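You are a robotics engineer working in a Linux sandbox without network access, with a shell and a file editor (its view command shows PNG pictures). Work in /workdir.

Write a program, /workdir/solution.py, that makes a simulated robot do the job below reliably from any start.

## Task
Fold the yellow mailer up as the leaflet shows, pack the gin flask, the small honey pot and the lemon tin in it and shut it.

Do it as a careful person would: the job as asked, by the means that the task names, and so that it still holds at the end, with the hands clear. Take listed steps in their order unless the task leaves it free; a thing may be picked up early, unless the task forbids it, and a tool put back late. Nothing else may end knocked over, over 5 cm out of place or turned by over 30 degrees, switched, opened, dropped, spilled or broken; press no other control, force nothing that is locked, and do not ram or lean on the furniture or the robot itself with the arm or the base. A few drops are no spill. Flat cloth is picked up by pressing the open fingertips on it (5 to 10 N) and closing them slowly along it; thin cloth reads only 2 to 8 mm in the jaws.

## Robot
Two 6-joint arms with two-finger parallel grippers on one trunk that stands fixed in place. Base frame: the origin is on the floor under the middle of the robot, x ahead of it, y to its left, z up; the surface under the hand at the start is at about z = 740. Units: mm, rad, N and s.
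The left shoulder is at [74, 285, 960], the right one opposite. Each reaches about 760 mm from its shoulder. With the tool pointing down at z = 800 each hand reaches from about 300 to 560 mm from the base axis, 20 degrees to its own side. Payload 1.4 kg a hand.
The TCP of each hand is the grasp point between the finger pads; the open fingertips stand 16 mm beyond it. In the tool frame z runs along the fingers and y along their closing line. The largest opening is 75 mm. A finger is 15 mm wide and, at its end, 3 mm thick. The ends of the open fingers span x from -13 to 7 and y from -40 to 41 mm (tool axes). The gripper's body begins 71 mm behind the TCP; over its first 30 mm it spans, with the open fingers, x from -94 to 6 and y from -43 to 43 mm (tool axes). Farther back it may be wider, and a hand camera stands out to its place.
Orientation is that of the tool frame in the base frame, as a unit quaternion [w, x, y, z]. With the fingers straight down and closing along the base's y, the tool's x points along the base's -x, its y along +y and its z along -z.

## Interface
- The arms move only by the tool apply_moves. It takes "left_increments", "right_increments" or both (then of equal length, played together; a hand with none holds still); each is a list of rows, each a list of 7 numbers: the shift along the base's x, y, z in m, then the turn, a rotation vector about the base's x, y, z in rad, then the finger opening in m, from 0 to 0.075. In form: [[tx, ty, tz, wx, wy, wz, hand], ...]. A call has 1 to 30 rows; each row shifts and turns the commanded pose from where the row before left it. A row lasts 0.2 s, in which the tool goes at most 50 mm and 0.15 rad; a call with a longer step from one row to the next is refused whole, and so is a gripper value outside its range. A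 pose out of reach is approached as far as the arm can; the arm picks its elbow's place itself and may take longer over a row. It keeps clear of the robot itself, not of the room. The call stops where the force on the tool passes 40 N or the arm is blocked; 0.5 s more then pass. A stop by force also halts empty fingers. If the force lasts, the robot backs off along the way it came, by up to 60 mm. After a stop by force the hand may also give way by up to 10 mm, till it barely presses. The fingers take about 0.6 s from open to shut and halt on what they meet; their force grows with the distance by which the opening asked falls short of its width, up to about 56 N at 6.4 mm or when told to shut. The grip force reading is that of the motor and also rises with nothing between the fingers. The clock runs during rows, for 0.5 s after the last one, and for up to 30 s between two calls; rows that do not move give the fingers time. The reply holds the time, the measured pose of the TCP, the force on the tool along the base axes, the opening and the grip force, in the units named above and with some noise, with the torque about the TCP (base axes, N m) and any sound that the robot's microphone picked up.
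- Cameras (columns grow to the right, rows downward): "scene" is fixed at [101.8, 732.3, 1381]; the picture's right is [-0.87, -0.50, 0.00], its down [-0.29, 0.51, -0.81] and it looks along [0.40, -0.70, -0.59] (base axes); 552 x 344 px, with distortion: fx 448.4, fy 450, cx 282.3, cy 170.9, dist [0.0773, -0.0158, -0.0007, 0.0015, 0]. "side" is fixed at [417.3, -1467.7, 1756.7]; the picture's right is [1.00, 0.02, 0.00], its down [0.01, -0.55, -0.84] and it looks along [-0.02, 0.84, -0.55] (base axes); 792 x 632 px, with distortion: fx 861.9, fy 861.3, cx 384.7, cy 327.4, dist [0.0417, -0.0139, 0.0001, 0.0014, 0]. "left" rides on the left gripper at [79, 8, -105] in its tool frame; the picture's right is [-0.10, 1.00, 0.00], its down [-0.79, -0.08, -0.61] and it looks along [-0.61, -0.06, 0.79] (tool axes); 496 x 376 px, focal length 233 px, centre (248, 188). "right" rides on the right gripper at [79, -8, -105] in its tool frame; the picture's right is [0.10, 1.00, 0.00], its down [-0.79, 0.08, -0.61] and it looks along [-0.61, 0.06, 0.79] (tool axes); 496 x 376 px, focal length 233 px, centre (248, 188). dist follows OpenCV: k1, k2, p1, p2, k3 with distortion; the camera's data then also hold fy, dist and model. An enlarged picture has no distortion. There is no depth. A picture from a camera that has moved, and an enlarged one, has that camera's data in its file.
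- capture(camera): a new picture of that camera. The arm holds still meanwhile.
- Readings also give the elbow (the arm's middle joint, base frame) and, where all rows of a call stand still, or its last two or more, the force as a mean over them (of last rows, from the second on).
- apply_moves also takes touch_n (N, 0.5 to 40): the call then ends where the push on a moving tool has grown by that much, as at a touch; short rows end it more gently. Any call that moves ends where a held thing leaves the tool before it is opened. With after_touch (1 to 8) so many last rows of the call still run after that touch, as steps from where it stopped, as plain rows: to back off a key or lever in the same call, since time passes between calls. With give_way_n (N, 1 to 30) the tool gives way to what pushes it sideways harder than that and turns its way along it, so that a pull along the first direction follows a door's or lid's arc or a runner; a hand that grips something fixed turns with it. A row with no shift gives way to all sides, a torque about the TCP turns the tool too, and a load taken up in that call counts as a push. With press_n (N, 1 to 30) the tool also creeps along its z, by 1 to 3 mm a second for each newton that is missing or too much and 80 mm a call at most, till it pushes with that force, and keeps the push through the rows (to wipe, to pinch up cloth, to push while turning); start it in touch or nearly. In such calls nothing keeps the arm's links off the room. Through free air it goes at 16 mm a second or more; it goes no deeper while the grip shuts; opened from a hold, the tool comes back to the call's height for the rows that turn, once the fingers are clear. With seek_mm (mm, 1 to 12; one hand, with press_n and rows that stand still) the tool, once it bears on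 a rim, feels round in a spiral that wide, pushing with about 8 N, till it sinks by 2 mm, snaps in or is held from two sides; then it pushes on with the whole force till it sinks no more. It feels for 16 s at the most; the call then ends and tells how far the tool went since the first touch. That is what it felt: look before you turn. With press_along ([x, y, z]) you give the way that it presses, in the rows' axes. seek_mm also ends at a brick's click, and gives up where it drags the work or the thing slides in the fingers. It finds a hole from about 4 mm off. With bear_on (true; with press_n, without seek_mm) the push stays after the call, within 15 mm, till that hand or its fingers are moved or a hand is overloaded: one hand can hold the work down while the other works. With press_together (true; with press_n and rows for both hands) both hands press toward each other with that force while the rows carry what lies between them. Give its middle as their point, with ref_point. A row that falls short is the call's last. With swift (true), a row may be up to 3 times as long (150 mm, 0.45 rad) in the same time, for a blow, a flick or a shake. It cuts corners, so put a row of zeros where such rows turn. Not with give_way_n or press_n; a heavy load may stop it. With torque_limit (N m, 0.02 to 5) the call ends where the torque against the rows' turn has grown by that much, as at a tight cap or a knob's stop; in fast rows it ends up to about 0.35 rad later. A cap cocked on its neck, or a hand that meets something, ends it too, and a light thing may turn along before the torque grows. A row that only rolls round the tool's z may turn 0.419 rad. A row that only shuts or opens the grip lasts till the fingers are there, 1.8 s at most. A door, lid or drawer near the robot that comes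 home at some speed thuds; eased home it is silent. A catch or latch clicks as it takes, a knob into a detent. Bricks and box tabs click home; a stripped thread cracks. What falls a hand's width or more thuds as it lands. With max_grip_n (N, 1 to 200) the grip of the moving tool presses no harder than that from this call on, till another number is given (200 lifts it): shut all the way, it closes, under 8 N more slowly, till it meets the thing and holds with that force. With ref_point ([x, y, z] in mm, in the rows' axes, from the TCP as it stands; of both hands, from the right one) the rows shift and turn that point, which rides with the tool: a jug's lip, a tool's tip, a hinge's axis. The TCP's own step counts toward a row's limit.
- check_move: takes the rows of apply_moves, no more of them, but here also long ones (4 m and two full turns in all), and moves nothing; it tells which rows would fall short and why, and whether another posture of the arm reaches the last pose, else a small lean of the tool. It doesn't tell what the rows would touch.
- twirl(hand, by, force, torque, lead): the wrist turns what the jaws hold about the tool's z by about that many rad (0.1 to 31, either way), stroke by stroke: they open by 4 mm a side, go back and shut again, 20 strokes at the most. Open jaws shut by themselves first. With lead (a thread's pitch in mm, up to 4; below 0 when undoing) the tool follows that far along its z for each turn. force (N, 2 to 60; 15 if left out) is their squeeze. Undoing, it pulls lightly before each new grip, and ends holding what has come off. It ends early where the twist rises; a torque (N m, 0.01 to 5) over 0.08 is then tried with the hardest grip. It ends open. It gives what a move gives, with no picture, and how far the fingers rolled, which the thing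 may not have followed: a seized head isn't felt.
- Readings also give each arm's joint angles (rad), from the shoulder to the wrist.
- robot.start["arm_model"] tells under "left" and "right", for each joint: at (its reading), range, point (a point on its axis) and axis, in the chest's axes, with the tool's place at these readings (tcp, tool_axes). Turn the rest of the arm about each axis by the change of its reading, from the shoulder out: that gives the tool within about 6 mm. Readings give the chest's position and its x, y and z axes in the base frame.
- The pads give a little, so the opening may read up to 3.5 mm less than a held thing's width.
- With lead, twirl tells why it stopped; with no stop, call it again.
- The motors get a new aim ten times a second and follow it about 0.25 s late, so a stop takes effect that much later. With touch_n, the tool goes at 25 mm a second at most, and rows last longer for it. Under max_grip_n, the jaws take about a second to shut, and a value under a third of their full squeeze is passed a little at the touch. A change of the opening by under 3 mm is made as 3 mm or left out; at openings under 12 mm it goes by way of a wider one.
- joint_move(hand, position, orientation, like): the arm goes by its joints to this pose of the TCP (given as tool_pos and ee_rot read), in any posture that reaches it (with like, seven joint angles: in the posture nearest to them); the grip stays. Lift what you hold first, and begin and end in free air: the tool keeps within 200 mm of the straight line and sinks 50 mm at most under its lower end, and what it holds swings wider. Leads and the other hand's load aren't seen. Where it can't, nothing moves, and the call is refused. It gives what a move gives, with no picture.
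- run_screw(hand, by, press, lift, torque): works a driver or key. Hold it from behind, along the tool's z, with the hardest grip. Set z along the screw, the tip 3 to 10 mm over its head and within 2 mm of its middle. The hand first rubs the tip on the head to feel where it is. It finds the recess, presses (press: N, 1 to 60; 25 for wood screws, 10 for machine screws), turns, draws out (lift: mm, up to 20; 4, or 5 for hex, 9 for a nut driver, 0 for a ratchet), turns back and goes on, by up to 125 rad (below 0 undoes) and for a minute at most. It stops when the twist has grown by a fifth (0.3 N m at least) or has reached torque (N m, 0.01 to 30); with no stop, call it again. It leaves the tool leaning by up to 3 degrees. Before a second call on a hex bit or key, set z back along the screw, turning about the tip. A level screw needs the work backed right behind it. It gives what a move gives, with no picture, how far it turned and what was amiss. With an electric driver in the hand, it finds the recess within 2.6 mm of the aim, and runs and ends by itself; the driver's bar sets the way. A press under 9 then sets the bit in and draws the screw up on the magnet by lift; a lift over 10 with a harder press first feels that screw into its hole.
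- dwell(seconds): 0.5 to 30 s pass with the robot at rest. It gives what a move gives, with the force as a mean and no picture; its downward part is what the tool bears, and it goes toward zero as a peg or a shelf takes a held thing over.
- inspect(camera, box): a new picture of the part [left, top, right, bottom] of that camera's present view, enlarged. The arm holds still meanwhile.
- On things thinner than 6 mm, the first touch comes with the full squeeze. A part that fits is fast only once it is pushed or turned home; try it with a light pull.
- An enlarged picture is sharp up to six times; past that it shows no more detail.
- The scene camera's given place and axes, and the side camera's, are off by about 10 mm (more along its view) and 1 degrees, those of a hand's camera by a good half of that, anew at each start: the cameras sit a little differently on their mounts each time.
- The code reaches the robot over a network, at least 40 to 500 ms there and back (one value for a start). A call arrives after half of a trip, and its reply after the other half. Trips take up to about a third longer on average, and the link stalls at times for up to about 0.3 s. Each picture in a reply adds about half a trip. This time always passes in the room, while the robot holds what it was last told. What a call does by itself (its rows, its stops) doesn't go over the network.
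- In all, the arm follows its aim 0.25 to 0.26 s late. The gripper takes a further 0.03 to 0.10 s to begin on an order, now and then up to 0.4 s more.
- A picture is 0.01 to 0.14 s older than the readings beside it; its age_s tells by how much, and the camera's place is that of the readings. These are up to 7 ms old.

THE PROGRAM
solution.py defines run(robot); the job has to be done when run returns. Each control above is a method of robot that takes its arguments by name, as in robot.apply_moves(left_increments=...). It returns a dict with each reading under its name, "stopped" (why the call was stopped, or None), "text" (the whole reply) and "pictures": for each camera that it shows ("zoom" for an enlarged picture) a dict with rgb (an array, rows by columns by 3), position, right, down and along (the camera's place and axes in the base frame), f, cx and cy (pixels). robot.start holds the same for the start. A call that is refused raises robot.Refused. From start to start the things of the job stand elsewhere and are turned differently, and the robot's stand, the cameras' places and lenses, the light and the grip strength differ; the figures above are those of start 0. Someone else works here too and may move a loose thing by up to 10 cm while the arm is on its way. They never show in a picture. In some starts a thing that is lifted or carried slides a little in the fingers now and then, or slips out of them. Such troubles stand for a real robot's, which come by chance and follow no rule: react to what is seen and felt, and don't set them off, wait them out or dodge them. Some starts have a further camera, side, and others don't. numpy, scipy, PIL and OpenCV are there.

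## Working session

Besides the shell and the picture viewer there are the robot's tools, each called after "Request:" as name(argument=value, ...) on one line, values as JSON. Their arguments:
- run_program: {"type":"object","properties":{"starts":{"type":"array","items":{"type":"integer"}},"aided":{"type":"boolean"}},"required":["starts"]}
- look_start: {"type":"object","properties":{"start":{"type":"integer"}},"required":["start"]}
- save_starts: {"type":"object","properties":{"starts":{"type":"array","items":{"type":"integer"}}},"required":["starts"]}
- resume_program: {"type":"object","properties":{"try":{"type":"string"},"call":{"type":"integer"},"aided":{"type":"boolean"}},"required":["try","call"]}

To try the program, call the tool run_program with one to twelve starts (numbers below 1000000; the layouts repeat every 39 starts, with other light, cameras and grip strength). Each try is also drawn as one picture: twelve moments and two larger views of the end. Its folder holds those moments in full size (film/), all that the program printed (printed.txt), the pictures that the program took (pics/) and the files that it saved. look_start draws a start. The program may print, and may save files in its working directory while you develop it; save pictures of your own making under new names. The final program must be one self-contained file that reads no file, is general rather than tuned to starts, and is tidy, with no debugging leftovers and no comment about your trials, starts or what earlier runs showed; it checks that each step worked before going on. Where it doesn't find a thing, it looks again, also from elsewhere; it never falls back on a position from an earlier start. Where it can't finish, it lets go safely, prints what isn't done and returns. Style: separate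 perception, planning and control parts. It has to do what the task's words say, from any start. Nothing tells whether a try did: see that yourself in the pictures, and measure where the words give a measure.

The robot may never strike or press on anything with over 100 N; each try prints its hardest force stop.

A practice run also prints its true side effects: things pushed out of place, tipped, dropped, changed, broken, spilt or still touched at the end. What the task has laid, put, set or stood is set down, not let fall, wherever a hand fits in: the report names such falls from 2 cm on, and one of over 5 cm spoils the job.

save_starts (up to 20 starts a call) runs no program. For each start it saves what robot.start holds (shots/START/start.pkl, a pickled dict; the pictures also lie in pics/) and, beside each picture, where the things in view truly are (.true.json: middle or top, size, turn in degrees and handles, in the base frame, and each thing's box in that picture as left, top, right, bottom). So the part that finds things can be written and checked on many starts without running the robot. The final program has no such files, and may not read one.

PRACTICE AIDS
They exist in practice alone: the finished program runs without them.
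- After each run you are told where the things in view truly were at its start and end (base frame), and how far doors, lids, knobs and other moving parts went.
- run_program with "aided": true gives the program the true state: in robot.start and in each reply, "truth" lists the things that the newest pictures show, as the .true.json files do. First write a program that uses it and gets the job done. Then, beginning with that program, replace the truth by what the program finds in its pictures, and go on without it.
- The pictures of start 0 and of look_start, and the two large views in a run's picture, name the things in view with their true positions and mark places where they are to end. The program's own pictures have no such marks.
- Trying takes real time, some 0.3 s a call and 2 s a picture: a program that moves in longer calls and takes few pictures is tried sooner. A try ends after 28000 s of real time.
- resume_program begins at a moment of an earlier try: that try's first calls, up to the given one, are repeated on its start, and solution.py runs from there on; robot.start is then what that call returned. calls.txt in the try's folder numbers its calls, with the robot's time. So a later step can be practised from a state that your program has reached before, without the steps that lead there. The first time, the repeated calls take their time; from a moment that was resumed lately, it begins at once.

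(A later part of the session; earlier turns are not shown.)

View /workdir/v/mont168.png

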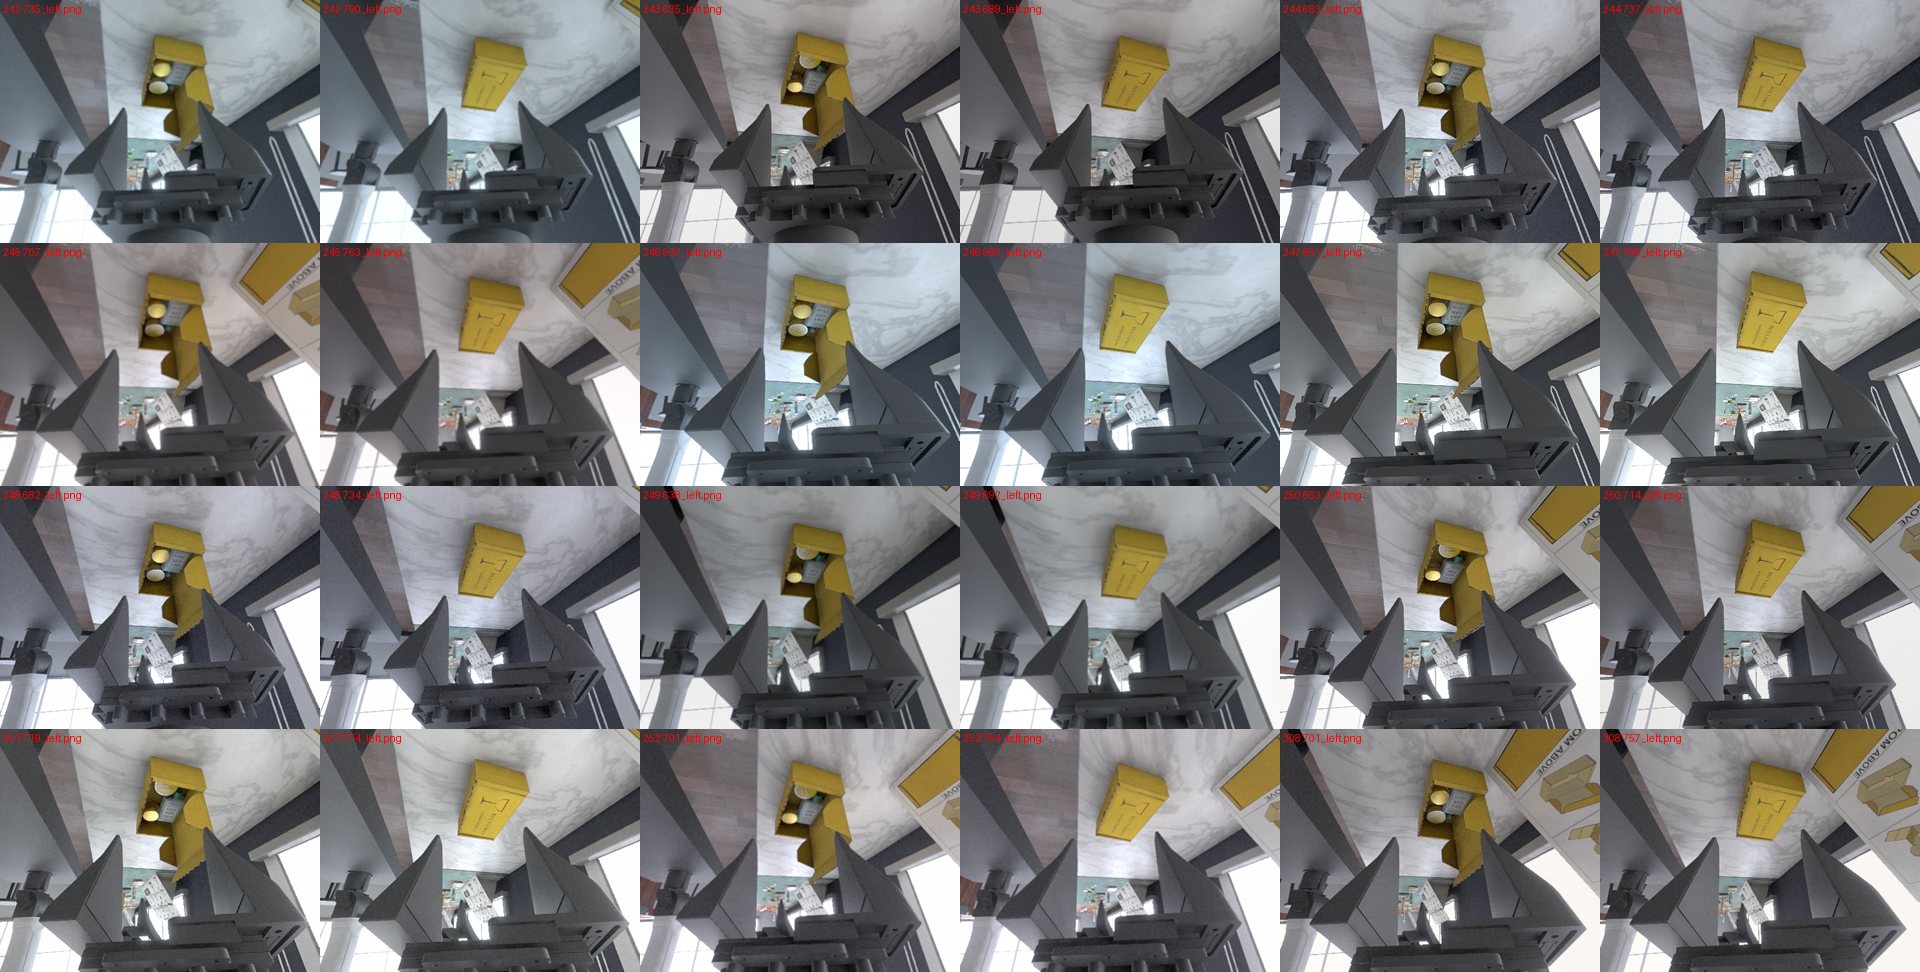

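Request:
run_program(starts=[253,254,255,256,257,258,259,260,261,262,263,264], aided=false)

```text
start 253: the program ran to its end; ended at 1555 s after 610 calls; force stops 0; side effects: none; picture: runs/169_start253/film.png
truly, at the start (base frame, mm): yellow mailer middle [440.0, 28.0, 741.0], turned 144.0 degrees; gin flask middle [418.0, 396.0, 751.0], turned -13.0 degrees; yellow mailer inside top [438.0, 24.0, 743.0], turned 144.0 degrees; small honey pot middle [588.0, -256.0, 756.0], turned 159.0 degrees; lemon tin middle [471.0, -347.0, 749.0], turned 143.0 degrees; yellow mailer right wall top middle [314.0, 118.0, 741.0], turned to 0.0 degrees (shut 90.0, open 0.0); yellow mailer right outer wall middle [341.0, 99.0, 741.0], turned to -0.0 degrees (shut 90.0, open 0.0); yellow mailer right inner wall middle [288.0, 136.0, 741.0], turned to 0.0 degrees (shut 90.0, open 0.0); yellow mailer right front ear middle [395.0, 160.0, 741.0], turned to -0.0 degrees (shut 90.0, open 0.0); yellow mailer right back ear middle [300.0, 28.0, 741.0], turned to 0.0 degrees (shut 90.0, open 0.0); yellow mailer front wall middle [488.0, 95.0, 741.0], turned to 0.0 degrees (shut 90.0, open 0.0); yellow mailer back wall middle [391.0, -40.0, 741.0], turned to -0.0 degrees (shut 90.0, open 0.0); yellow mailer right lid wing middle [260.0, -46.0, 741.0], turned to 0.0 degrees (shut 90.0, open 0.0); yellow mailer lid middle [344.0, -106.0, 741.0], turned to -0.0 degrees (shut 90.0, open 0.0); absinthe glass middle [365.0, -725.0, 786.0], turned -90.0 degrees; yellow mailer left outer wall middle [539.0, -44.0, 741.0], turned to -0.0 degrees (shut 90.0, open 0.0)
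truly, at the end (base frame, mm): yellow mailer middle [416.0, -8.0, 741.0], turned -121.0 degrees; gin flask middle [439.0, -9.0, 754.0], turned 149.0 degrees; yellow mailer inside top [419.0, -10.0, 743.0], turned -121.0 degrees; small honey pot middle [413.0, -348.0, 760.0], turned 15.0 degrees; lemon tin middle [471.0, -347.0, 749.0], turned 143.0 degrees; yellow mailer right lid wing middle [411.0, -125.0, 853.0], turned to 0.1 degrees (shut 90.0, open 0.0); yellow mailer tuck flap middle [466.0, -38.0, 930.0], turned to -0.0 degrees (shut 90.0, open 0.0); yellow mailer right wall top middle [370.0, -85.0, 800.0], turned to 81.4 degrees (shut 90.0, open 0.0); yellow mailer lid middle [464.0, -36.0, 852.0], turned to -0.9 degrees (shut 90.0, open 0.0); yellow mailer right outer wall middle [368.0, -88.0, 771.0], turned to 89.6 degrees (shut 90.0, open 0.0); yellow mailer left wall top middle [463.0, 70.0, 800.0], turned to 80.2 degrees (shut 90.0, open 0.0); yellow mailer right inner wall middle [372.0, -82.0, 772.0], turned to 97.8 degrees (shut 90.0, open 0.0); yellow mailer right front ear middle [343.0, -69.0, 769.0], turned to 89.5 degrees (shut 90.0, open 0.0); yellow mailer left lid wing middle [518.0, 52.0, 853.0], turned to -1.3 degrees (shut 90.0, open 0.0); yellow mailer left front ear middle [436.0, 85.0, 769.0], turned to 89.5 degrees (shut 90.0, open 0.0); yellow mailer front wall middle [369.0, 20.0, 770.0], turned to 89.3 degrees (shut 90.0, open 0.0)
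truly, parts that move: yellow mailer right wall top turns from 90 (shut) to 0 (open) degrees: 0 at the start, 0 to 98.5 on the way, 81.4 at the end; yellow mailer right outer wall turns from 90 (shut) to 0 (open) degrees: -0 at the start, -0 to 90.5 on the way, 89.6 at the end; yellow mailer right inner wall turns from 90 (shut) to 0 (open) degrees: 0 at the start, 0 to 105.1 on the way, 97.8 at the end; yellow mailer right front ear turns from 90 (shut) to 0 (open) degrees: -0 at the start, -0 to 172 on the way, 89.5 at the end; yellow mailer right back ear turns from 90 (shut) to 0 (open) degrees: 0 at the start, 0 to 172 on the way, 89.5 at the end; yellow mailer front wall turns from 90 (shut) to 0 (open) degrees: 0 at the start, 0 to 92.4 on the way, 89.3 at the end; yellow mailer back wall turns from 90 (shut) to 0 (open) degrees: -0 at the start, -0.4 to 89.4 on the way, 89.4 at the end; yellow mailer right lid wing turns from 90 (shut) to 0 (open) degrees: 0 at the start, 0 to 0.1 on the way, 0.1 at the end
Setback while trying to pack the pot: stopped in row 8 (right hand): the held thing left the tool; the commanded pose is now the measured one.
Setback while trying to pack the pot: the fingers missed the pot.
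Setback while trying to pack the pot: the fingers missed the pot.
Setback while trying to pack the pot: the fingers missed the pot.
Setback while trying to pack the pot: the fingers missed the pot.
Setback while trying to pack the pot: the fingers missed the pot.
Setback while trying to pack the pot: the fingers missed the pot.
Setback while trying to pack the pot: the fingers missed the pot.
Setback while trying to pack the pot: the fingers missed the pot.
Setback while trying to pack the pot: the fingers missed the pot.
Not done: packing the pot, packing the tin, shutting the lid.

start 254: the program ran to its end; ended at 1702 s after 761 calls; force stops 0; side effects: none; picture: runs/169_start254/film.png
truly, at the start (base frame, mm): yellow mailer middle [305.0, -70.0, 741.0], turned -106.0 degrees; gin flask middle [368.0, 192.0, 751.0], turned 66.0 degrees; yellow mailer inside top [308.0, -71.0, 743.0], turned -106.0 degrees; small honey pot middle [380.0, -368.0, 756.0], turned 30.0 degrees; lemon tin middle [291.0, -455.0, 749.0], turned -8.0 degrees; yellow mailer left front ear middle [258.0, 62.0, 741.0], turned to -0.0 degrees (shut 90.0, open 0.0); yellow mailer left outer wall middle [339.0, 48.0, 741.0], turned to -0.0 degrees (shut 90.0, open 0.0); yellow mailer front wall middle [225.0, -46.0, 741.0], turned to 0.0 degrees (shut 90.0, open 0.0); yellow mailer left wall top middle [348.0, 79.0, 741.0], turned to 0.0 degrees (shut 90.0, open 0.0); yellow mailer left inner wall middle [357.0, 110.0, 741.0], turned to 0.0 degrees (shut 90.0, open 0.0); yellow mailer right inner wall middle [252.0, -249.0, 741.0], turned to 0.0 degrees (shut 90.0, open 0.0); yellow mailer left back ear middle [415.0, 16.0, 741.0], turned to 0.0 degrees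 (shut 90.0, open 0.0); yellow mailer right wall top middle [261.0, -218.0, 741.0], turned to 0.0 degrees (shut 90.0, open 0.0); yellow mailer back wall middle [384.0, -93.0, 741.0], turned to -0.0 degrees (shut 90.0, open 0.0); yellow mailer right back ear middle [351.0, -202.0, 741.0], turned to 0.0 degrees (shut 90.0, open 0.0); yellow mailer right outer wall middle [270.0, -187.0, 741.0], turned to -0.0 degrees (shut 90.0, open 0.0)
truly, at the end (base frame, mm): yellow mailer middle [413.0, -4.0, 741.0], turned -91.0 degrees; gin flask middle [436.0, -24.0, 754.0], turned -2.0 degrees; yellow mailer inside top [417.0, -4.0, 743.0], turned -91.0 degrees; lemon tin middle [406.0, 46.0, 752.0], turned -24.0 degrees; yellow mailer right wall top middle [411.0, -94.0, 800.0], turned to 80.4 degrees (shut 90.0, open 0.0); yellow mailer left wall top middle [415.0, 87.0, 800.0], turned to 81.2 degrees (shut 90.0, open 0.0); yellow mailer right front ear middle [381.0, -93.0, 769.0], turned to 89.5 degrees (shut 90.0, open 0.0); yellow mailer left front ear middle [384.0, 87.0, 769.0], turned to 89.5 degrees (shut 90.0, open 0.0); yellow mailer right lid wing middle [412.0, -85.0, 776.0], turned to 92.7 degrees (shut 90.0, open 0.0); yellow mailer right outer wall middle [411.0, -97.0, 771.0], turned to 89.6 degrees (shut 90.0, open 0.0); yellow mailer left lid wing middle [416.0, 77.0, 776.0], turned to 92.7 degrees (shut 90.0, open 0.0); yellow mailer left outer wall middle [415.0, 90.0, 771.0], turned to 89.6 degrees (shut 90.0, open 0.0); yellow mailer right inner wall middle [411.0, -90.0, 772.0], turned to 98.7 degrees (shut 90.0, open 0.0); yellow mailer left inner wall middle [415.0, 83.0, 772.0], turned to 98.0 degrees (shut 90.0, open 0.0); yellow mailer left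 back ear middle [445.0, 86.0, 769.0], turned to 89.5 degrees (shut 90.0, open 0.0); yellow mailer lid middle [414.0, -4.0, 797.0], turned to 91.4 degrees (shut 90.0, open 0.0)
truly, parts that move: yellow mailer left front ear turns from 90 (shut) to 0 (open) degrees: -0 at the start, -0 to 172 on the way, 89.5 at the end; yellow mailer left outer wall turns from 90 (shut) to 0 (open) degrees: -0 at the start, -0 to 90.6 on the way, 89.6 at the end; yellow mailer front wall turns from 90 (shut) to 0 (open) degrees: 0 at the start, 0 to 92.6 on the way, 89.3 at the end; yellow mailer left wall top turns from 90 (shut) to 0 (open) degrees: 0 at the start, -0.7 to 98.1 on the way, 81.2 at the end; yellow mailer left inner wall turns from 90 (shut) to 0 (open) degrees: 0 at the start, -0.7 to 112.1 on the way, 98 at the end; yellow mailer right inner wall turns from 90 (shut) to 0 (open) degrees: 0 at the start, 0 to 112.5 on the way, 98.7 at the end; yellow mailer left back ear turns from 90 (shut) to 0 (open) degrees: 0 at the start, 0 to 172 on the way, 89.5 at the end; yellow mailer right wall top turns from 90 (shut) to 0 (open) degrees: 0 at the start, 0 to 94.4 on the way, 80.4 at the end
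The mailer is folded, packed and shut.

start 255: the program ran to its end; ended at 1735 s after 751 calls; force stops 0; side effects: none; picture: runs/169_start255/film.png
truly, at the start (base frame, mm): yellow mailer middle [371.0, -103.0, 741.0], turned -77.0 degrees; gin flask middle [439.0, 309.0, 751.0], turned 152.0 degrees; yellow mailer inside top [374.0, -102.0, 743.0], turned -77.0 degrees; small honey pot middle [508.0, -425.0, 756.0], turned 2.0 degrees; lemon tin middle [383.0, -379.0, 749.0], turned 82.0 degrees; yellow mailer left front ear middle [266.0, -10.0, 741.0], turned to -0.0 degrees (shut 90.0, open 0.0); yellow mailer left inner wall middle [330.0, 79.0, 741.0], turned to 0.0 degrees (shut 90.0, open 0.0); yellow mailer left wall top middle [337.0, 48.0, 741.0], turned to 0.0 degrees (shut 90.0, open 0.0); yellow mailer left outer wall middle [344.0, 17.0, 741.0], turned to -0.0 degrees (shut 90.0, open 0.0); yellow mailer right front ear middle [315.0, -231.0, 741.0], turned to -0.0 degrees (shut 90.0, open 0.0); yellow mailer right outer wall middle [397.0, -222.0, 741.0], turned to -0.0 degrees (shut 90.0, open 0.0); yellow mailer right wall top middle [404.0, -254.0, 741.0], turned to 0.0 degrees (shut 90.0, open 0.0); yellow mailer right inner wall middle [411.0, -285.0, 741.0], turned to 0.0 degrees (shut 90.0, open 0.0); yellow mailer left back ear middle [426.0, 26.0, 741.0], turned to 0.0 degrees (shut 90.0, open 0.0); yellow mailer front wall middle [290.0, -121.0, 741.0], turned to 0.0 degrees (shut 90.0, open 0.0); yellow mailer right back ear middle [475.0, -196.0, 741.0], turned to 0.0 degrees (shut 90.0, open 0.0)
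truly, at the end (base frame, mm): yellow mailer middle [417.0, 4.0, 741.0], turned -91.0 degrees; gin flask middle [440.0, -14.0, 754.0], turned -2.0 degrees; yellow mailer inside top [421.0, 4.0, 743.0], turned -91.0 degrees; small honey pot middle [391.0, -31.0, 759.0], turned -14.0 degrees; lemon tin middle [407.0, 51.0, 752.0], turned 65.0 degrees; yellow mailer right wall top middle [416.0, -86.0, 800.0], turned to 81.0 degrees (shut 90.0, open 0.0); yellow mailer left wall top middle [418.0, 94.0, 800.0], turned to 80.9 degrees (shut 90.0, open 0.0); yellow mailer left front ear middle [388.0, 94.0, 769.0], turned to 89.5 degrees (shut 90.0, open 0.0); yellow mailer right front ear middle [385.0, -86.0, 769.0], turned to 89.5 degrees (shut 90.0, open 0.0); yellow mailer right lid wing middle [417.0, -77.0, 776.0], turned to 91.6 degrees (shut 90.0, open 0.0); yellow mailer left lid wing middle [419.0, 85.0, 776.0], turned to 91.7 degrees (shut 90.0, open 0.0); yellow mailer right outer wall middle [416.0, -89.0, 771.0], turned to 89.6 degrees (shut 90.0, open 0.0); yellow mailer left outer wall middle [418.0, 98.0, 771.0], turned to 89.6 degrees (shut 90.0, open 0.0); yellow mailer right inner wall middle [416.0, -82.0, 772.0], turned to 98.2 degrees (shut 90.0, open 0.0); yellow mailer left inner wall middle [418.0, 90.0, 772.0], turned to 98.3 degrees (shut 90.0, open 0.0); yellow mailer right back ear middle [446.0, -86.0, 769.0], turned to 89.5 degrees (shut 90.0, open 0.0)
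truly, parts that move: yellow mailer left front ear turns from 90 (shut) to 0 (open) degrees: -0 at the start, -0 to 172 on the way, 89.5 at the end; yellow mailer left inner wall turns from 90 (shut) to 0 (open) degrees: 0 at the start, -1.2 to 111.2 on the way, 98.3 at the end; yellow mailer left wall top turns from 90 (shut) to 0 (open) degrees: 0 at the start, -0.5 to 99.1 on the way, 80.9 at the end; yellow mailer left outer wall turns from 90 (shut) to 0 (open) degrees: -0 at the start, -0 to 90.6 on the way, 89.6 at the end; yellow mailer right front ear turns from 90 (shut) to 0 (open) degrees: -0 at the start, -0 to 172 on the way, 89.5 at the end; yellow mailer right outer wall turns from 90 (shut) to 0 (open) degrees: -0 at the start, -0 to 90.5 on the way, 89.6 at the end; yellow mailer right wall top turns from 90 (shut) to 0 (open) degrees: 0 at the start, 0 to 96 on the way, 81 at the end; yellow mailer right inner wall turns from 90 (shut) to 0 (open) degrees: 0 at the start, 0 to 113.4 on the way, 98.2 at the end
Setback while trying to pack the pot: the pot is not where it was.
The mailer is folded, packed and shut.

start 256: the program ran to its end; ended at 1900 s after 803 calls; force stops 1, the hardest at 40 N; side effects: none; picture: runs/169_start256/film.png
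truly, at the start (base frame, mm): yellow mailer middle [405.0, 83.0, 741.0], turned -64.0 degrees; gin flask middle [432.0, 406.0, 751.0], turned 91.0 degrees; yellow mailer inside top [409.0, 85.0, 743.0], turned -64.0 degrees; small honey pot middle [593.0, -43.0, 756.0], turned -107.0 degrees; lemon tin middle [363.0, -242.0, 749.0], turned 29.0 degrees; yellow mailer right front ear middle [382.0, -55.0, 741.0], turned to -0.0 degrees (shut 90.0, open 0.0); yellow mailer front wall middle [331.0, 46.0, 741.0], turned to 0.0 degrees (shut 90.0, open 0.0); yellow mailer left front ear middle [282.0, 149.0, 741.0], turned to -0.0 degrees (shut 90.0, open 0.0); yellow mailer right outer wall middle [459.0, -27.0, 741.0], turned to -0.0 degrees (shut 90.0, open 0.0); yellow mailer left outer wall middle [351.0, 193.0, 741.0], turned to -0.0 degrees (shut 90.0, open 0.0); yellow mailer left wall top middle [337.0, 222.0, 741.0], turned to 0.0 degrees (shut 90.0, open 0.0); yellow mailer right wall top middle [473.0, -56.0, 741.0], turned to 0.0 degrees (shut 90.0, open 0.0); yellow mailer left inner wall middle [323.0, 250.0, 741.0], turned to 0.0 degrees (shut 90.0, open 0.0); yellow mailer right inner wall middle [487.0, -85.0, 741.0], turned to 0.0 degrees (shut 90.0, open 0.0); yellow mailer left back ear middle [429.0, 221.0, 741.0], turned to 0.0 degrees (shut 90.0, open 0.0); yellow mailer right back ear middle [528.0, 17.0, 741.0], turned to 0.0 degrees (shut 90.0, open 0.0)
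truly, at the end (base frame, mm): yellow mailer middle [405.0, -14.0, 741.0], turned -94.0 degrees; gin flask middle [427.0, -33.0, 754.0], turned -5.0 degrees; yellow mailer inside top [409.0, -15.0, 743.0], turned -94.0 degrees; small honey pot middle [374.0, -49.0, 759.0], turned -123.0 degrees; lemon tin middle [409.0, 44.0, 752.0], turned -9.0 degrees; yellow mailer right wall top middle [399.0, -104.0, 800.0], turned to 81.6 degrees (shut 90.0, open 0.0); yellow mailer left wall top middle [411.0, 76.0, 800.0], turned to 81.8 degrees (shut 90.0, open 0.0); yellow mailer right lid wing middle [398.0, -95.0, 790.0], turned to 92.0 degrees (shut 90.0, open 0.0); yellow mailer left lid wing middle [409.0, 67.0, 790.0], turned to 92.1 degrees (shut 90.0, open 0.0); yellow mailer left front ear middle [381.0, 78.0, 769.0], turned to 89.5 degrees (shut 90.0, open 0.0); yellow mailer right front ear middle [369.0, -102.0, 769.0], turned to 89.5 degrees (shut 90.0, open 0.0); yellow mailer right outer wall middle [399.0, -108.0, 771.0], turned to 89.6 degrees (shut 90.0, open 0.0); yellow mailer left outer wall middle [412.0, 79.0, 771.0], turned to 89.6 degrees (shut 90.0, open 0.0); yellow mailer right inner wall middle [399.0, -101.0, 772.0], turned to 97.6 degrees (shut 90.0, open 0.0); yellow mailer left inner wall middle [411.0, 72.0, 772.0], turned to 97.4 degrees (shut 90.0, open 0.0); yellow mailer right back ear middle [430.0, -106.0, 769.0], turned to 89.5 degrees (shut 90.0, open 0.0)
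truly, parts that move: yellow mailer right front ear turns from 90 (shut) to 0 (open) degrees: -0 at the start, -0 to 172 on the way, 89.5 at the end; yellow mailer front wall turns from 90 (shut) to 0 (open) degrees: 0 at the start, -0.2 to 92.5 on the way, 89.6 at the end; yellow mailer left front ear turns from 90 (shut) to 0 (open) degrees: -0 at the start, -0 to 172 on the way, 89.5 at the end; yellow mailer right outer wall turns from 90 (shut) to 0 (open) degrees: -0 at the start, -0 to 90.5 on the way, 89.6 at the end; yellow mailer left outer wall turns from 90 (shut) to 0 (open) degrees: -0 at the start, -0.1 to 90.5 on the way, 89.6 at the end; yellow mailer left wall top turns from 90 (shut) to 0 (open) degrees: 0 at the start, 0 to 99.4 on the way, 81.8 at the end; yellow mailer right wall top turns from 90 (shut) to 0 (open) degrees: 0 at the start, 0 to 99.4 on the way, 81.6 at the end; yellow mailer left inner wall turns from 90 (shut) to 0 (open) degrees: 0 at the start, 0 to 107.6 on the way, 97.4 at the end
Setback while trying to shut the lid: the lid does not go home.
Setback while trying to press the lid home: the lid does not go home.
Setback while trying to press the lid home: the lid does not go home.
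Setback while trying to press the lid home: the lid does not go home.
Setback while trying to press the lid home: the lid does not go home.
Setback while trying to press the lid home: the lid does not go home.
Setback while trying to press the lid home: the lid does not go home.
Setback while trying to press the lid home: the lid does not go home.
Setback while trying to press the lid home: the lid does not go home.
Setback while trying to press the lid home: the lid does not go home.
Not done: shutting the lid.

start 257: the program ran to its end; ended at 1748 s after 737 calls; force stops 0; side effects: none; picture: runs/169_start257/film.png
truly, at the start (base frame, mm): yellow mailer middle [393.0, -169.0, 741.0], turned 8.0 degrees; gin flask middle [443.0, 370.0, 751.0], turned 154.0 degrees; yellow mailer inside top [392.0, -165.0, 743.0], turned 8.0 degrees; small honey pot middle [570.0, -225.0, 756.0], turned 102.0 degrees; lemon tin middle [413.0, -420.0, 749.0], turned 49.0 degrees; yellow mailer left lid wing middle [267.0, -20.0, 741.0], turned to 0.0 degrees (shut 90.0, open 0.0); yellow mailer left front ear middle [292.0, -266.0, 741.0], turned to -0.0 degrees (shut 90.0, open 0.0); yellow mailer left outer wall middle [271.0, -186.0, 741.0], turned to -0.0 degrees (shut 90.0, open 0.0); yellow mailer front wall middle [404.0, -251.0, 741.0], turned to 0.0 degrees (shut 90.0, open 0.0); yellow mailer left wall top middle [239.0, -191.0, 741.0], turned to -0.0 degrees (shut 90.0, open 0.0); yellow mailer tuck flap middle [358.0, 71.0, 741.0], turned to -0.0 degrees (shut 90.0, open 0.0); yellow mailer lid middle [369.0, -6.0, 741.0], turned to -0.0 degrees (shut 90.0, open 0.0); yellow mailer left inner wall middle [208.0, -195.0, 741.0],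 turned to -0.0 degrees (shut 90.0, open 0.0); yellow mailer left back ear middle [269.0, -104.0, 741.0], turned to 0.0 degrees (shut 90.0, open 0.0); yellow mailer back wall middle [381.0, -87.0, 741.0], turned to -0.0 degrees (shut 90.0, open 0.0); yellow mailer right front ear middle [517.0, -234.0, 741.0], turned to -0.0 degrees (shut 90.0, open 0.0)
truly, at the end (base frame, mm): yellow mailer middle [413.0, -6.0, 741.0], turned -89.0 degrees; gin flask middle [436.0, -19.0, 754.0], turned -1.0 degrees; yellow mailer inside top [417.0, -6.0, 743.0], turned -89.0 degrees; small honey pot middle [388.0, -42.0, 759.0], turned -4.0 degrees; lemon tin middle [402.0, 42.0, 752.0], turned 34.0 degrees; yellow mailer right wall top middle [414.0, -96.0, 800.0], turned to 80.6 degrees (shut 90.0, open 0.0); yellow mailer left wall top middle [412.0, 84.0, 800.0], turned to 81.9 degrees (shut 90.0, open 0.0); yellow mailer left front ear middle [382.0, 84.0, 769.0], turned to 89.5 degrees (shut 90.0, open 0.0); yellow mailer right front ear middle [384.0, -96.0, 769.0], turned to 89.5 degrees (shut 90.0, open 0.0); yellow mailer right lid wing middle [415.0, -87.0, 776.0], turned to 92.6 degrees (shut 90.0, open 0.0); yellow mailer left lid wing middle [413.0, 75.0, 776.0], turned to 93.6 degrees (shut 90.0, open 0.0); yellow mailer left outer wall middle [412.0, 88.0, 771.0], turned to 89.6 degrees (shut 90.0, open 0.0); yellow mailer right outer wall middle [414.0, -99.0, 771.0], turned to 89.6 degrees (shut 90.0, open 0.0); yellow mailer right inner wall middle [414.0, -92.0, 772.0], turned to 98.6 degrees (shut 90.0, open 0.0); yellow mailer left inner wall middle [412.0, 81.0, 772.0], turned to 97.3 degrees (shut 90.0, open 0.0); yellow mailer left back ear middle [442.0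, 85.0, 769.0], turned to 89.5 degrees (shut 90.0, open 0.0)
truly, parts that move: yellow mailer left lid wing turns from 90 (shut) to 0 (open) degrees: 0 at the start, 0 to 172 on the way, 93.6 at the end; yellow mailer left front ear turns from 90 (shut) to 0 (open) degrees: -0 at the start, -0.1 to 172 on the way, 89.5 at the end; yellow mailer left outer wall turns from 90 (shut) to 0 (open) degrees: -0 at the start, -0 to 90.5 on the way, 89.6 at the end; yellow mailer front wall turns from 90 (shut) to 0 (open) degrees: 0 at the start, -0.5 to 92.5 on the way, 89.3 at the end; yellow mailer left wall top turns from 90 (shut) to 0 (open) degrees: -0 at the start, -0 to 97.5 on the way, 81.9 at the end; yellow mailer tuck flap turns from 90 (shut) to 0 (open) degrees: -0 at the start, -0 to 123.9 on the way, 88.2 at the end; yellow mailer lid turns from 90 (shut) to 0 (open) degrees: -0 at the start, -1.4 to 91.4 on the way, 91.3 at the end; yellow mailer left inner wall turns from 90 (shut) to 0 (open) degrees: -0 at the start, -0 to 107.4 on the way, 97.3 at the end
The mailer is folded, packed and shut.

start 258: the program ran to its end; ended at 1654 s after 753 calls; force stops 0; side effects: none; picture: runs/169_start258/film.png
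truly, at the start (base frame, mm): yellow mailer middle [314.0, -152.0, 741.0], turned -75.0 degrees; gin flask middle [384.0, 244.0, 751.0], turned -179.0 degrees; yellow mailer inside top [318.0, -151.0, 743.0], turned -75.0 degrees; small honey pot middle [394.0, -502.0, 756.0], turned -44.0 degrees; lemon tin middle [537.0, -316.0, 749.0], turned -7.0 degrees; yellow mailer left wall top middle [274.0, -3.0, 741.0], turned to 0.0 degrees (shut 90.0, open 0.0); yellow mailer right front ear middle [264.0, -283.0, 741.0], turned to -0.0 degrees (shut 90.0, open 0.0); yellow mailer left inner wall middle [265.0, 28.0, 741.0], turned to 0.0 degrees (shut 90.0, open 0.0); yellow mailer left outer wall middle [282.0, -34.0, 741.0], turned to -0.0 degrees (shut 90.0, open 0.0); yellow mailer right outer wall middle [346.0, -270.0, 741.0], turned to -0.0 degrees (shut 90.0, open 0.0); yellow mailer right wall top middle [354.0, -302.0, 741.0], turned to 0.0 degrees (shut 90.0, open 0.0); yellow mailer left front ear middle [205.0, -64.0, 741.0], turned to -0.0 degrees (shut 90.0, open 0.0); yellow mailer left back ear middle [363.0, -21.0, 741.0], turned to 0.0 degrees (shut 90.0, open 0.0); yellow mailer right inner wall middle [362.0, -332.0, 741.0], turned to 0.0 degrees (shut 90.0, open 0.0); yellow mailer front wall middle [234.0, -174.0, 741.0], turned to 0.0 degrees (shut 90.0, open 0.0); yellow mailer right back ear middle [422.0, -241.0, 741.0], turned to 0.0 degrees (shut 90.0, open 0.0)
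truly, at the end (base frame, mm): yellow mailer middle [390.0, 11.0, 741.0], turned -89.0 degrees; gin flask middle [413.0, -4.0, 754.0], turned -2.0 degrees; yellow mailer inside top [394.0, 12.0, 743.0], turned -89.0 degrees; small honey pot middle [364.0, -25.0, 759.0], turned -62.0 degrees; yellow mailer left wall top middle [389.0, 102.0, 800.0], turned to 82.6 degrees (shut 90.0, open 0.0); yellow mailer right wall top middle [391.0, -79.0, 800.0], turned to 82.8 degrees (shut 90.0, open 0.0); yellow mailer left front ear middle [358.0, 101.0, 769.0], turned to 89.5 degrees (shut 90.0, open 0.0); yellow mailer right front ear middle [361.0, -79.0, 769.0], turned to 89.5 degrees (shut 90.0, open 0.0); yellow mailer left lid wing middle [390.0, 92.0, 776.0], turned to 92.8 degrees (shut 90.0, open 0.0); yellow mailer left outer wall middle [389.0, 105.0, 771.0], turned to 89.6 degrees (shut 90.0, open 0.0); yellow mailer left inner wall middle [389.0, 98.0, 772.0], turned to 96.7 degrees (shut 90.0, open 0.0); yellow mailer right lid wing middle [392.0, -70.0, 776.0], turned to 92.0 degrees (shut 90.0, open 0.0); yellow mailer right outer wall middle [391.0, -82.0, 771.0], turned to 89.6 degrees (shut 90.0, open 0.0); yellow mailer right inner wall middle [391.0, -75.0, 772.0], turned to 96.4 degrees (shut 90.0, open 0.0); yellow mailer left back ear middle [419.0, 102.0, 769.0], turned to 89.5 degrees (shut 90.0, open 0.0); yellow mailer lid middle [391.0, 11.0, 797.0], turned to 91.4 degrees (shut 90.0, open 0.0)
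truly, parts that move: yellow mailer left wall top turns from 90 (shut) to 0 (open) degrees: 0 at the start, 0 to 99 on the way, 82.6 at the end; yellow mailer right front ear turns from 90 (shut) to 0 (open) degrees: -0 at the start, -0 to 172 on the way, 89.5 at the end; yellow mailer left inner wall turns from 90 (shut) to 0 (open) degrees: 0 at the start, 0 to 105.7 on the way, 96.7 at the end; yellow mailer left outer wall turns from 90 (shut) to 0 (open) degrees: -0 at the start, -0 to 90.5 on the way, 89.6 at the end; yellow mailer right outer wall turns from 90 (shut) to 0 (open) degrees: -0 at the start, -0.1 to 90.5 on the way, 89.6 at the end; yellow mailer right wall top turns from 90 (shut) to 0 (open) degrees: 0 at the start, 0 to 99.3 on the way, 82.8 at the end; yellow mailer left front ear turns from 90 (shut) to 0 (open) degrees: -0 at the start, -0 to 172 on the way, 89.5 at the end; yellow mailer left back ear turns from 90 (shut) to 0 (open) degrees: 0 at the start, 0 to 172 on the way, 89.5 at the end
The mailer is folded, packed and shut.

start 259: the program ran to its end; ended at 1710 s after 722 calls; force stops 0; side effects: none; picture: runs/169_start259/film.png
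truly, at the start (base frame, mm): yellow mailer middle [331.0, -172.0, 741.0], turned -89.0 degrees; gin flask middle [286.0, 160.0, 751.0], turned 114.0 degrees; yellow mailer inside top [335.0, -172.0, 743.0], turned -89.0 degrees; small honey pot middle [444.0, -496.0, 756.0], turned 71.0 degrees; lemon tin middle [279.0, -503.0, 749.0], turned -50.0 degrees; yellow mailer left front ear middle [249.0, -60.0, 741.0], turned to -0.0 degrees (shut 90.0, open 0.0); yellow mailer left wall top middle [330.0, -18.0, 741.0], turned to 0.0 degrees (shut 90.0, open 0.0); yellow mailer left inner wall middle [330.0, 14.0, 741.0], turned to 0.0 degrees (shut 90.0, open 0.0); yellow mailer left outer wall middle [330.0, -50.0, 741.0], turned to -0.0 degrees (shut 90.0, open 0.0); yellow mailer right inner wall middle [333.0, -359.0, 741.0], turned to 0.0 degrees (shut 90.0, open 0.0); yellow mailer right wall top middle [333.0, -327.0, 741.0], turned to 0.0 degrees (shut 90.0, open 0.0); yellow mailer left back ear middle [412.0, -58.0, 741.0], turned to 0.0 degrees (shut 90.0, open 0.0); yellow mailer right outer wall middle [333.0, -295.0, 741.0], turned to -0.0 degrees (shut 90.0, open 0.0); yellow mailer front wall middle [249.0, -173.0, 741.0], turned to 0.0 degrees (shut 90.0, open 0.0); yellow mailer right front ear middle [251.0, -287.0, 741.0], turned to -0.0 degrees (shut 90.0, open 0.0); yellow mailer right back ear middle [414.0, -285.0, 741.0], turned to 0.0 degrees (shut 90.0, open 0.0)
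truly, at the end (base frame, mm): yellow mailer middle [402.0, -68.0, 741.0], turned -92.0 degrees; gin flask middle [425.0, -83.0, 754.0], turned -2.0 degrees; yellow mailer inside top [406.0, -68.0, 743.0], turned -92.0 degrees; small honey pot middle [376.0, -107.0, 759.0], turned 56.0 degrees; lemon tin middle [391.0, -22.0, 752.0], turned -66.0 degrees; yellow mailer left wall top middle [405.0, 22.0, 800.0], turned to 81.9 degrees (shut 90.0, open 0.0); yellow mailer right wall top middle [400.0, -158.0, 800.0], turned to 82.9 degrees (shut 90.0, open 0.0); yellow mailer right front ear middle [369.0, -157.0, 769.0], turned to 89.5 degrees (shut 90.0, open 0.0); yellow mailer left lid wing middle [405.0, 13.0, 776.0], turned to 93.8 degrees (shut 90.0, open 0.0); yellow mailer left outer wall middle [405.0, 26.0, 771.0], turned to 89.6 degrees (shut 90.0, open 0.0); yellow mailer left inner wall middle [405.0, 18.0, 772.0], turned to 97.3 degrees (shut 90.0, open 0.0); yellow mailer right lid wing middle [401.0, -149.0, 776.0], turned to 91.3 degrees (shut 90.0, open 0.0); yellow mailer right outer wall middle [400.0, -161.0, 771.0], turned to 89.6 degrees (shut 90.0, open 0.0); yellow mailer right inner wall middle [400.0, -154.0, 772.0], turned to 96.4 degrees (shut 90.0, open 0.0); yellow mailer left back ear middle [435.0, 21.0, 769.0], turned to 89.5 degrees (shut 90.0, open 0.0); yellow mailer right back ear middle [429.0, -159.0, 769.0], turned to 89.5 degrees (shut 90.0, open 0.0)
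truly, parts that move: yellow mailer left front ear turns from 90 (shut) to 0 (open) degrees: -0 at the start, -0 to 172 on the way, 89.5 at the end; yellow mailer left wall top turns from 90 (shut) to 0 (open) degrees: 0 at the start, 0 to 99 on the way, 81.9 at the end; yellow mailer left inner wall turns from 90 (shut) to 0 (open) degrees: 0 at the start, -0.5 to 104.3 on the way, 97.3 at the end; yellow mailer left outer wall turns from 90 (shut) to 0 (open) degrees: -0 at the start, -0 to 90.5 on the way, 89.6 at the end; yellow mailer right inner wall turns from 90 (shut) to 0 (open) degrees: 0 at the start, 0 to 104.9 on the way, 96.4 at the end; yellow mailer right wall top turns from 90 (shut) to 0 (open) degrees: 0 at the start, 0 to 99.3 on the way, 82.9 at the end; yellow mailer left back ear turns from 90 (shut) to 0 (open) degrees: 0 at the start, 0 to 172 on the way, 89.5 at the end; yellow mailer right outer wall turns from 90 (shut) to 0 (open) degrees: -0 at the start, -0.1 to 90.6 on the way, 89.6 at the end
The mailer is folded, packed and shut.

start 260: the program ran to its end; ended at 1525 s after 614 calls; force stops 1, the hardest at 40 N; side effects: none; picture: runs/169_start260/film.png
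truly, at the start (base frame, mm): yellow mailer middle [440.0, -12.0, 741.0], turned -90.0 degrees; gin flask middle [458.0, 438.0, 751.0], turned 159.0 degrees; yellow mailer inside top [444.0, -12.0, 743.0], turned -90.0 degrees; small honey pot middle [481.0, -294.0, 756.0], turned 135.0 degrees; lemon tin middle [652.0, -184.0, 749.0], turned -98.0 degrees; yellow mailer left front ear middle [357.0, 101.0, 741.0], turned to -0.0 degrees (shut 90.0, open 0.0); yellow mailer left inner wall middle [439.0, 175.0, 741.0], turned to 0.0 degrees (shut 90.0, open 0.0); yellow mailer left wall top middle [439.0, 143.0, 741.0], turned to 0.0 degrees (shut 90.0, open 0.0); yellow mailer left outer wall middle [439.0, 110.0, 741.0], turned to -0.0 degrees (shut 90.0, open 0.0); yellow mailer right front ear middle [359.0, -126.0, 741.0], turned to -0.0 degrees (shut 90.0, open 0.0); yellow mailer front wall middle [357.0, -13.0, 741.0], turned to -0.0 degrees (shut 90.0, open 0.0); yellow mailer left back ear middle [521.0, 102.0, 741.0], turned to 0.0 degrees (shut 90.0, open 0.0); yellow mailer right outer wall middle [441.0, -135.0, 741.0], turned to -0.0 degrees (shut 90.0, open 0.0); yellow mailer right wall top middle [441.0, -167.0, 741.0], turned to 0.0 degrees (shut 90.0, open 0.0); yellow mailer right inner wall middle [441.0, -199.0, 741.0], turned to 0.0 degrees (shut 90.0, open 0.0); yellow mailer back wall middle [523.0, -12.0, 741.0], turned to -0.0 degrees (shut 90.0, open 0.0)
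truly, at the end (base frame, mm): yellow mailer middle [393.0, -3.0, 741.0], turned -120.0 degrees; gin flask middle [408.0, -24.0, 754.0], turned -27.0 degrees; yellow mailer inside top [397.0, -5.0, 743.0], turned -120.0 degrees; small honey pot middle [355.0, -24.0, 759.0], turned 91.0 degrees; lemon tin middle [652.0, -184.0, 749.0], turned -98.0 degrees; yellow mailer right lid wing middle [390.0, -120.0, 853.0], turned to -1.3 degrees (shut 90.0, open 0.0); yellow mailer tuck flap middle [442.0, -31.0, 930.0], turned to -0.0 degrees (shut 90.0, open 0.0); yellow mailer right wall top middle [348.0, -81.0, 800.0], turned to 81.2 degrees (shut 90.0, open 0.0); yellow mailer right back ear middle [375.0, -96.0, 769.0], turned to 89.5 degrees (shut 90.0, open 0.0); yellow mailer left wall top middle [438.0, 75.0, 800.0], turned to 81.8 degrees (shut 90.0, open 0.0); yellow mailer right outer wall middle [347.0, -84.0, 771.0], turned to 89.6 degrees (shut 90.0, open 0.0); yellow mailer left lid wing middle [493.0, 59.0, 853.0], turned to 0.2 degrees (shut 90.0, open 0.0); yellow mailer right inner wall middle [350.0, -78.0, 772.0], turned to 98.1 degrees (shut 90.0, open 0.0); yellow mailer lid middle [441.0, -31.0, 852.0], turned to -0.1 degrees (shut 90.0, open 0.0); yellow mailer left front ear middle [412.0, 90.0, 769.0], turned to 89.5 degrees (shut 90.0, open 0.0); yellow mailer right front ear middle [322.0, -66.0, 769.0], turned to 89.5 degrees (shut 90.0, open 0.0)
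truly, parts that move: yellow mailer left front ear turns from 90 (shut) to 0 (open) degrees: -0 at the start, -0 to 172 on the way, 89.5 at the end; yellow mailer left inner wall turns from 90 (shut) to 0 (open) degrees: 0 at the start, 0 to 107.2 on the way, 97.4 at the end; yellow mailer left wall top turns from 90 (shut) to 0 (open) degrees: 0 at the start, 0 to 98.8 on the way, 81.8 at the end; yellow mailer left outer wall turns from 90 (shut) to 0 (open) degrees: -0 at the start, -0 to 90.5 on the way, 89.6 at the end; yellow mailer right front ear turns from 90 (shut) to 0 (open) degrees: -0 at the start, -0 to 172 on the way, 89.5 at the end; yellow mailer front wall turns from 90 (shut) to 0 (open) degrees: -0 at the start, -0.3 to 92.5 on the way, 89.3 at the end; yellow mailer left back ear turns from 90 (shut) to 0 (open) degrees: 0 at the start, 0 to 172 on the way, 89.5 at the end; yellow mailer right outer wall turns from 90 (shut) to 0 (open) degrees: -0 at the start, -0 to 90.5 on the way, 89.6 at the end
Setback while trying to pack the tin: no way was found to pack the tin.
Setback while trying to pack the tin: no way was found to pack the tin.
Setback while trying to pack the tin: no way was found to pack the tin.
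Setback while trying to pack the tin: no way was found to pack the tin.
Setback while trying to pack the tin: no way was found to pack the tin.
Setback while trying to pack the tin: no way was found to pack the tin.
Setback while trying to pack the tin: no way was found to pack the tin.
Setback while trying to pack the tin: no way was found to pack the tin.
Setback while trying to pack the tin: no way was found to pack the tin.
Setback while trying to pack the tin: no way was found to pack the tin.
Not done: packing the tin, shutting the lid.

start 261: the program ran to its end; ended at 1502 s after 676 calls; force stops 0; side effects: none; picture: runs/169_start261/film.png
truly, at the start (base frame, mm): yellow mailer middle [363.0, -108.0, 741.0], turned -88.0 degrees; gin flask middle [374.0, 228.0, 751.0], turned 80.0 degrees; yellow mailer inside top [367.0, -108.0, 743.0], turned -88.0 degrees; small honey pot middle [497.0, -276.0, 756.0], turned -32.0 degrees; lemon tin middle [407.0, -486.0, 749.0], turned 95.0 degrees; yellow mailer left front ear middle [278.0, 2.0, 741.0], turned to -0.0 degrees (shut 90.0, open 0.0); yellow mailer left outer wall middle [359.0, 14.0, 741.0], turned to -0.0 degrees (shut 90.0, open 0.0); yellow mailer left wall top middle [358.0, 47.0, 741.0], turned to 0.0 degrees (shut 90.0, open 0.0); yellow mailer left inner wall middle [357.0, 78.0, 741.0], turned to 0.0 degrees (shut 90.0, open 0.0); yellow mailer right front ear middle [286.0, -225.0, 741.0], turned to -0.0 degrees (shut 90.0, open 0.0); yellow mailer right wall top middle [369.0, -263.0, 741.0], turned to 0.0 degrees (shut 90.0, open 0.0); yellow mailer front wall middle [281.0, -111.0, 741.0], turned to 0.0 degrees (shut 90.0, open 0.0); yellow mailer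 right outer wall middle [368.0, -231.0, 741.0], turned to -0.0 degrees (shut 90.0, open 0.0); yellow mailer right inner wall middle [370.0, -295.0, 741.0], turned to 0.0 degrees (shut 90.0, open 0.0); yellow mailer left back ear middle [441.0, 8.0, 741.0], turned to 0.0 degrees (shut 90.0, open 0.0); yellow mailer right back ear middle [449.0, -219.0, 741.0], turned to 0.0 degrees (shut 90.0, open 0.0)
truly, at the end (base frame, mm): yellow mailer middle [410.0, 12.0, 741.0], turned -88.0 degrees; gin flask middle [431.0, -6.0, 754.0], turned 1.0 degrees; yellow mailer inside top [414.0, 12.0, 743.0], turned -88.0 degrees; small honey pot middle [382.0, -24.0, 759.0], turned -48.0 degrees; lemon tin middle [396.0, 57.0, 752.0], turned 80.0 degrees; yellow mailer left wall top middle [407.0, 102.0, 800.0], turned to 82.4 degrees (shut 90.0, open 0.0); yellow mailer right wall top middle [413.0, -78.0, 800.0], turned to 81.3 degrees (shut 90.0, open 0.0); yellow mailer left front ear middle [376.0, 101.0, 769.0], turned to 89.5 degrees (shut 90.0, open 0.0); yellow mailer right front ear middle [382.0, -79.0, 769.0], turned to 89.5 degrees (shut 90.0, open 0.0); yellow mailer left lid wing middle [408.0, 93.0, 776.0], turned to 92.5 degrees (shut 90.0, open 0.0); yellow mailer left outer wall middle [407.0, 105.0, 771.0], turned to 89.6 degrees (shut 90.0, open 0.0); yellow mailer left inner wall middle [407.0, 98.0, 772.0], turned to 96.8 degrees (shut 90.0, open 0.0); yellow mailer right lid wing middle [413.0, -69.0, 776.0], turned to 91.4 degrees (shut 90.0, open 0.0); yellow mailer right outer wall middle [413.0, -82.0, 771.0], turned to 89.6 degrees (shut 90.0, open 0.0); yellow mailer right inner wall middle [412.0, -74.0, 772.0], turned to 97.9 degrees (shut 90.0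, open 0.0); yellow mailer left back ear middle [437.0, 103.0, 769.0], turned to 89.5 degrees (shut 90.0, open 0.0)
truly, parts that move: yellow mailer left front ear turns from 90 (shut) to 0 (open) degrees: -0 at the start, -0 to 172 on the way, 89.5 at the end; yellow mailer left outer wall turns from 90 (shut) to 0 (open) degrees: -0 at the start, -0 to 90.5 on the way, 89.6 at the end; yellow mailer left wall top turns from 90 (shut) to 0 (open) degrees: 0 at the start, 0 to 98.8 on the way, 82.4 at the end; yellow mailer left inner wall turns from 90 (shut) to 0 (open) degrees: 0 at the start, 0 to 112.3 on the way, 96.8 at the end; yellow mailer right front ear turns from 90 (shut) to 0 (open) degrees: -0 at the start, -0.1 to 172 on the way, 89.5 at the end; yellow mailer right wall top turns from 90 (shut) to 0 (open) degrees: 0 at the start, 0 to 98.7 on the way, 81.3 at the end; yellow mailer front wall turns from 90 (shut) to 0 (open) degrees: 0 at the start, 0 to 92.5 on the way, 89.1 at the end; yellow mailer right outer wall turns from 90 (shut) to 0 (open) degrees: -0 at the start, -0.1 to 90.5 on the way, 89.6 at the end
The mailer is folded, packed and shut.

start 262: the program ran to its end; ended at 1616 s after 704 calls; force stops 0; side effects: none; picture: runs/169_start262/film.png
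truly, at the start (base frame, mm): yellow mailer middle [474.0, 3.0, 741.0], turned -81.0 degrees; gin flask middle [329.0, 405.0, 751.0], turned 36.0 degrees; yellow mailer inside top [478.0, 4.0, 743.0], turned -81.0 degrees; small honey pot middle [297.0, -264.0, 756.0], turned 32.0 degrees; lemon tin middle [279.0, -26.0, 749.0], turned 77.0 degrees; yellow mailer left front ear middle [375.0, 102.0, 741.0], turned to -0.0 degrees (shut 90.0, open 0.0); yellow mailer left inner wall middle [444.0, 187.0, 741.0], turned to 0.0 degrees (shut 90.0, open 0.0); yellow mailer right front ear middle [412.0, -122.0, 741.0], turned to -0.0 degrees (shut 90.0, open 0.0); yellow mailer front wall middle [393.0, -10.0, 741.0], turned to 0.0 degrees (shut 90.0, open 0.0); yellow mailer left wall top middle [449.0, 156.0, 741.0], turned to 0.0 degrees (shut 90.0, open 0.0); yellow mailer left outer wall middle [454.0, 124.0, 741.0], turned to -0.0 degrees (shut 90.0, open 0.0); yellow mailer right outer wall middle [494.0, -118.0, 741.0], turned to -0.0 degrees (shut 90.0, open 0.0); yellow mailer right wall top middle [500.0, -150.0, 741.0], turned to 0.0 degrees (shut 90.0, open 0.0); yellow mailer left back ear middle [536.0, 128.0, 741.0], turned to 0.0 degrees (shut 90.0, open 0.0); yellow mailer right inner wall middle [505.0, -181.0, 741.0], turned to 0.0 degrees (shut 90.0, open 0.0); yellow mailer right back ear middle [573.0, -96.0, 741.0], turned to 0.0 degrees (shut 90.0, open 0.0)
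truly, at the end (base frame, mm): yellow mailer middle [407.0, -3.0, 741.0], turned -91.0 degrees; gin flask middle [429.0, -19.0, 754.0], turned -1.0 degrees; yellow mailer inside top [411.0, -3.0, 743.0], turned -91.0 degrees; small honey pot middle [380.0, -39.0, 759.0], turned -13.0 degrees; lemon tin middle [399.0, 50.0, 752.0], turned 151.0 degrees; yellow mailer left wall top middle [409.0, 87.0, 800.0], turned to 80.8 degrees (shut 90.0, open 0.0); yellow mailer right wall top middle [405.0, -93.0, 800.0], turned to 78.7 degrees (shut 90.0, open 0.0); yellow mailer left front ear middle [379.0, 88.0, 769.0], turned to 89.5 degrees (shut 90.0, open 0.0); yellow mailer right front ear middle [374.0, -92.0, 769.0], turned to 89.5 degrees (shut 90.0, open 0.0); yellow mailer left lid wing middle [410.0, 78.0, 776.0], turned to 91.9 degrees (shut 90.0, open 0.0); yellow mailer left outer wall middle [409.0, 90.0, 771.0], turned to 89.6 degrees (shut 90.0, open 0.0); yellow mailer left inner wall middle [409.0, 83.0, 772.0], turned to 98.4 degrees (shut 90.0, open 0.0); yellow mailer right lid wing middle [406.0, -85.0, 776.0], turned to 91.0 degrees (shut 90.0, open 0.0); yellow mailer right outer wall middle [405.0, -96.0, 771.0], turned to 89.6 degrees (shut 90.0, open 0.0); yellow mailer right inner wall middle [405.0, -89.0, 772.0], turned to 100.5 degrees (shut 90.0, open 0.0); yellow mailer left back ear middle [439.0, 86.0, 769.0], turned to 89.5 degrees (shut 90.0, open 0.0)
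truly, parts that move: yellow mailer left front ear turns from 90 (shut) to 0 (open) degrees: -0 at the start, -0 to 172 on the way, 89.5 at the end; yellow mailer left inner wall turns from 90 (shut) to 0 (open) degrees: 0 at the start, -0.1 to 112 on the way, 98.4 at the end; yellow mailer right front ear turns from 90 (shut) to 0 (open) degrees: -0 at the start, -0 to 172 on the way, 89.5 at the end; yellow mailer front wall turns from 90 (shut) to 0 (open) degrees: 0 at the start, -0.3 to 92.5 on the way, 89.3 at the end; yellow mailer left wall top turns from 90 (shut) to 0 (open) degrees: 0 at the start, -0.1 to 98.6 on the way, 80.8 at the end; yellow mailer left outer wall turns from 90 (shut) to 0 (open) degrees: -0 at the start, -0 to 90.5 on the way, 89.6 at the end; yellow mailer right outer wall turns from 90 (shut) to 0 (open) degrees: -0 at the start, -0 to 90.5 on the way, 89.6 at the end; yellow mailer right wall top turns from 90 (shut) to 0 (open) degrees: 0 at the start, 0 to 88.5 on the way, 78.7 at the end
Setback while trying to crease the ears and flaps: the fingers missed the tin.
The mailer is folded, packed and shut.

start 263: the program ran to its end; ended at 1651 s after 654 calls; force stops 0; side effects: none; picture: runs/169_start263/film.png
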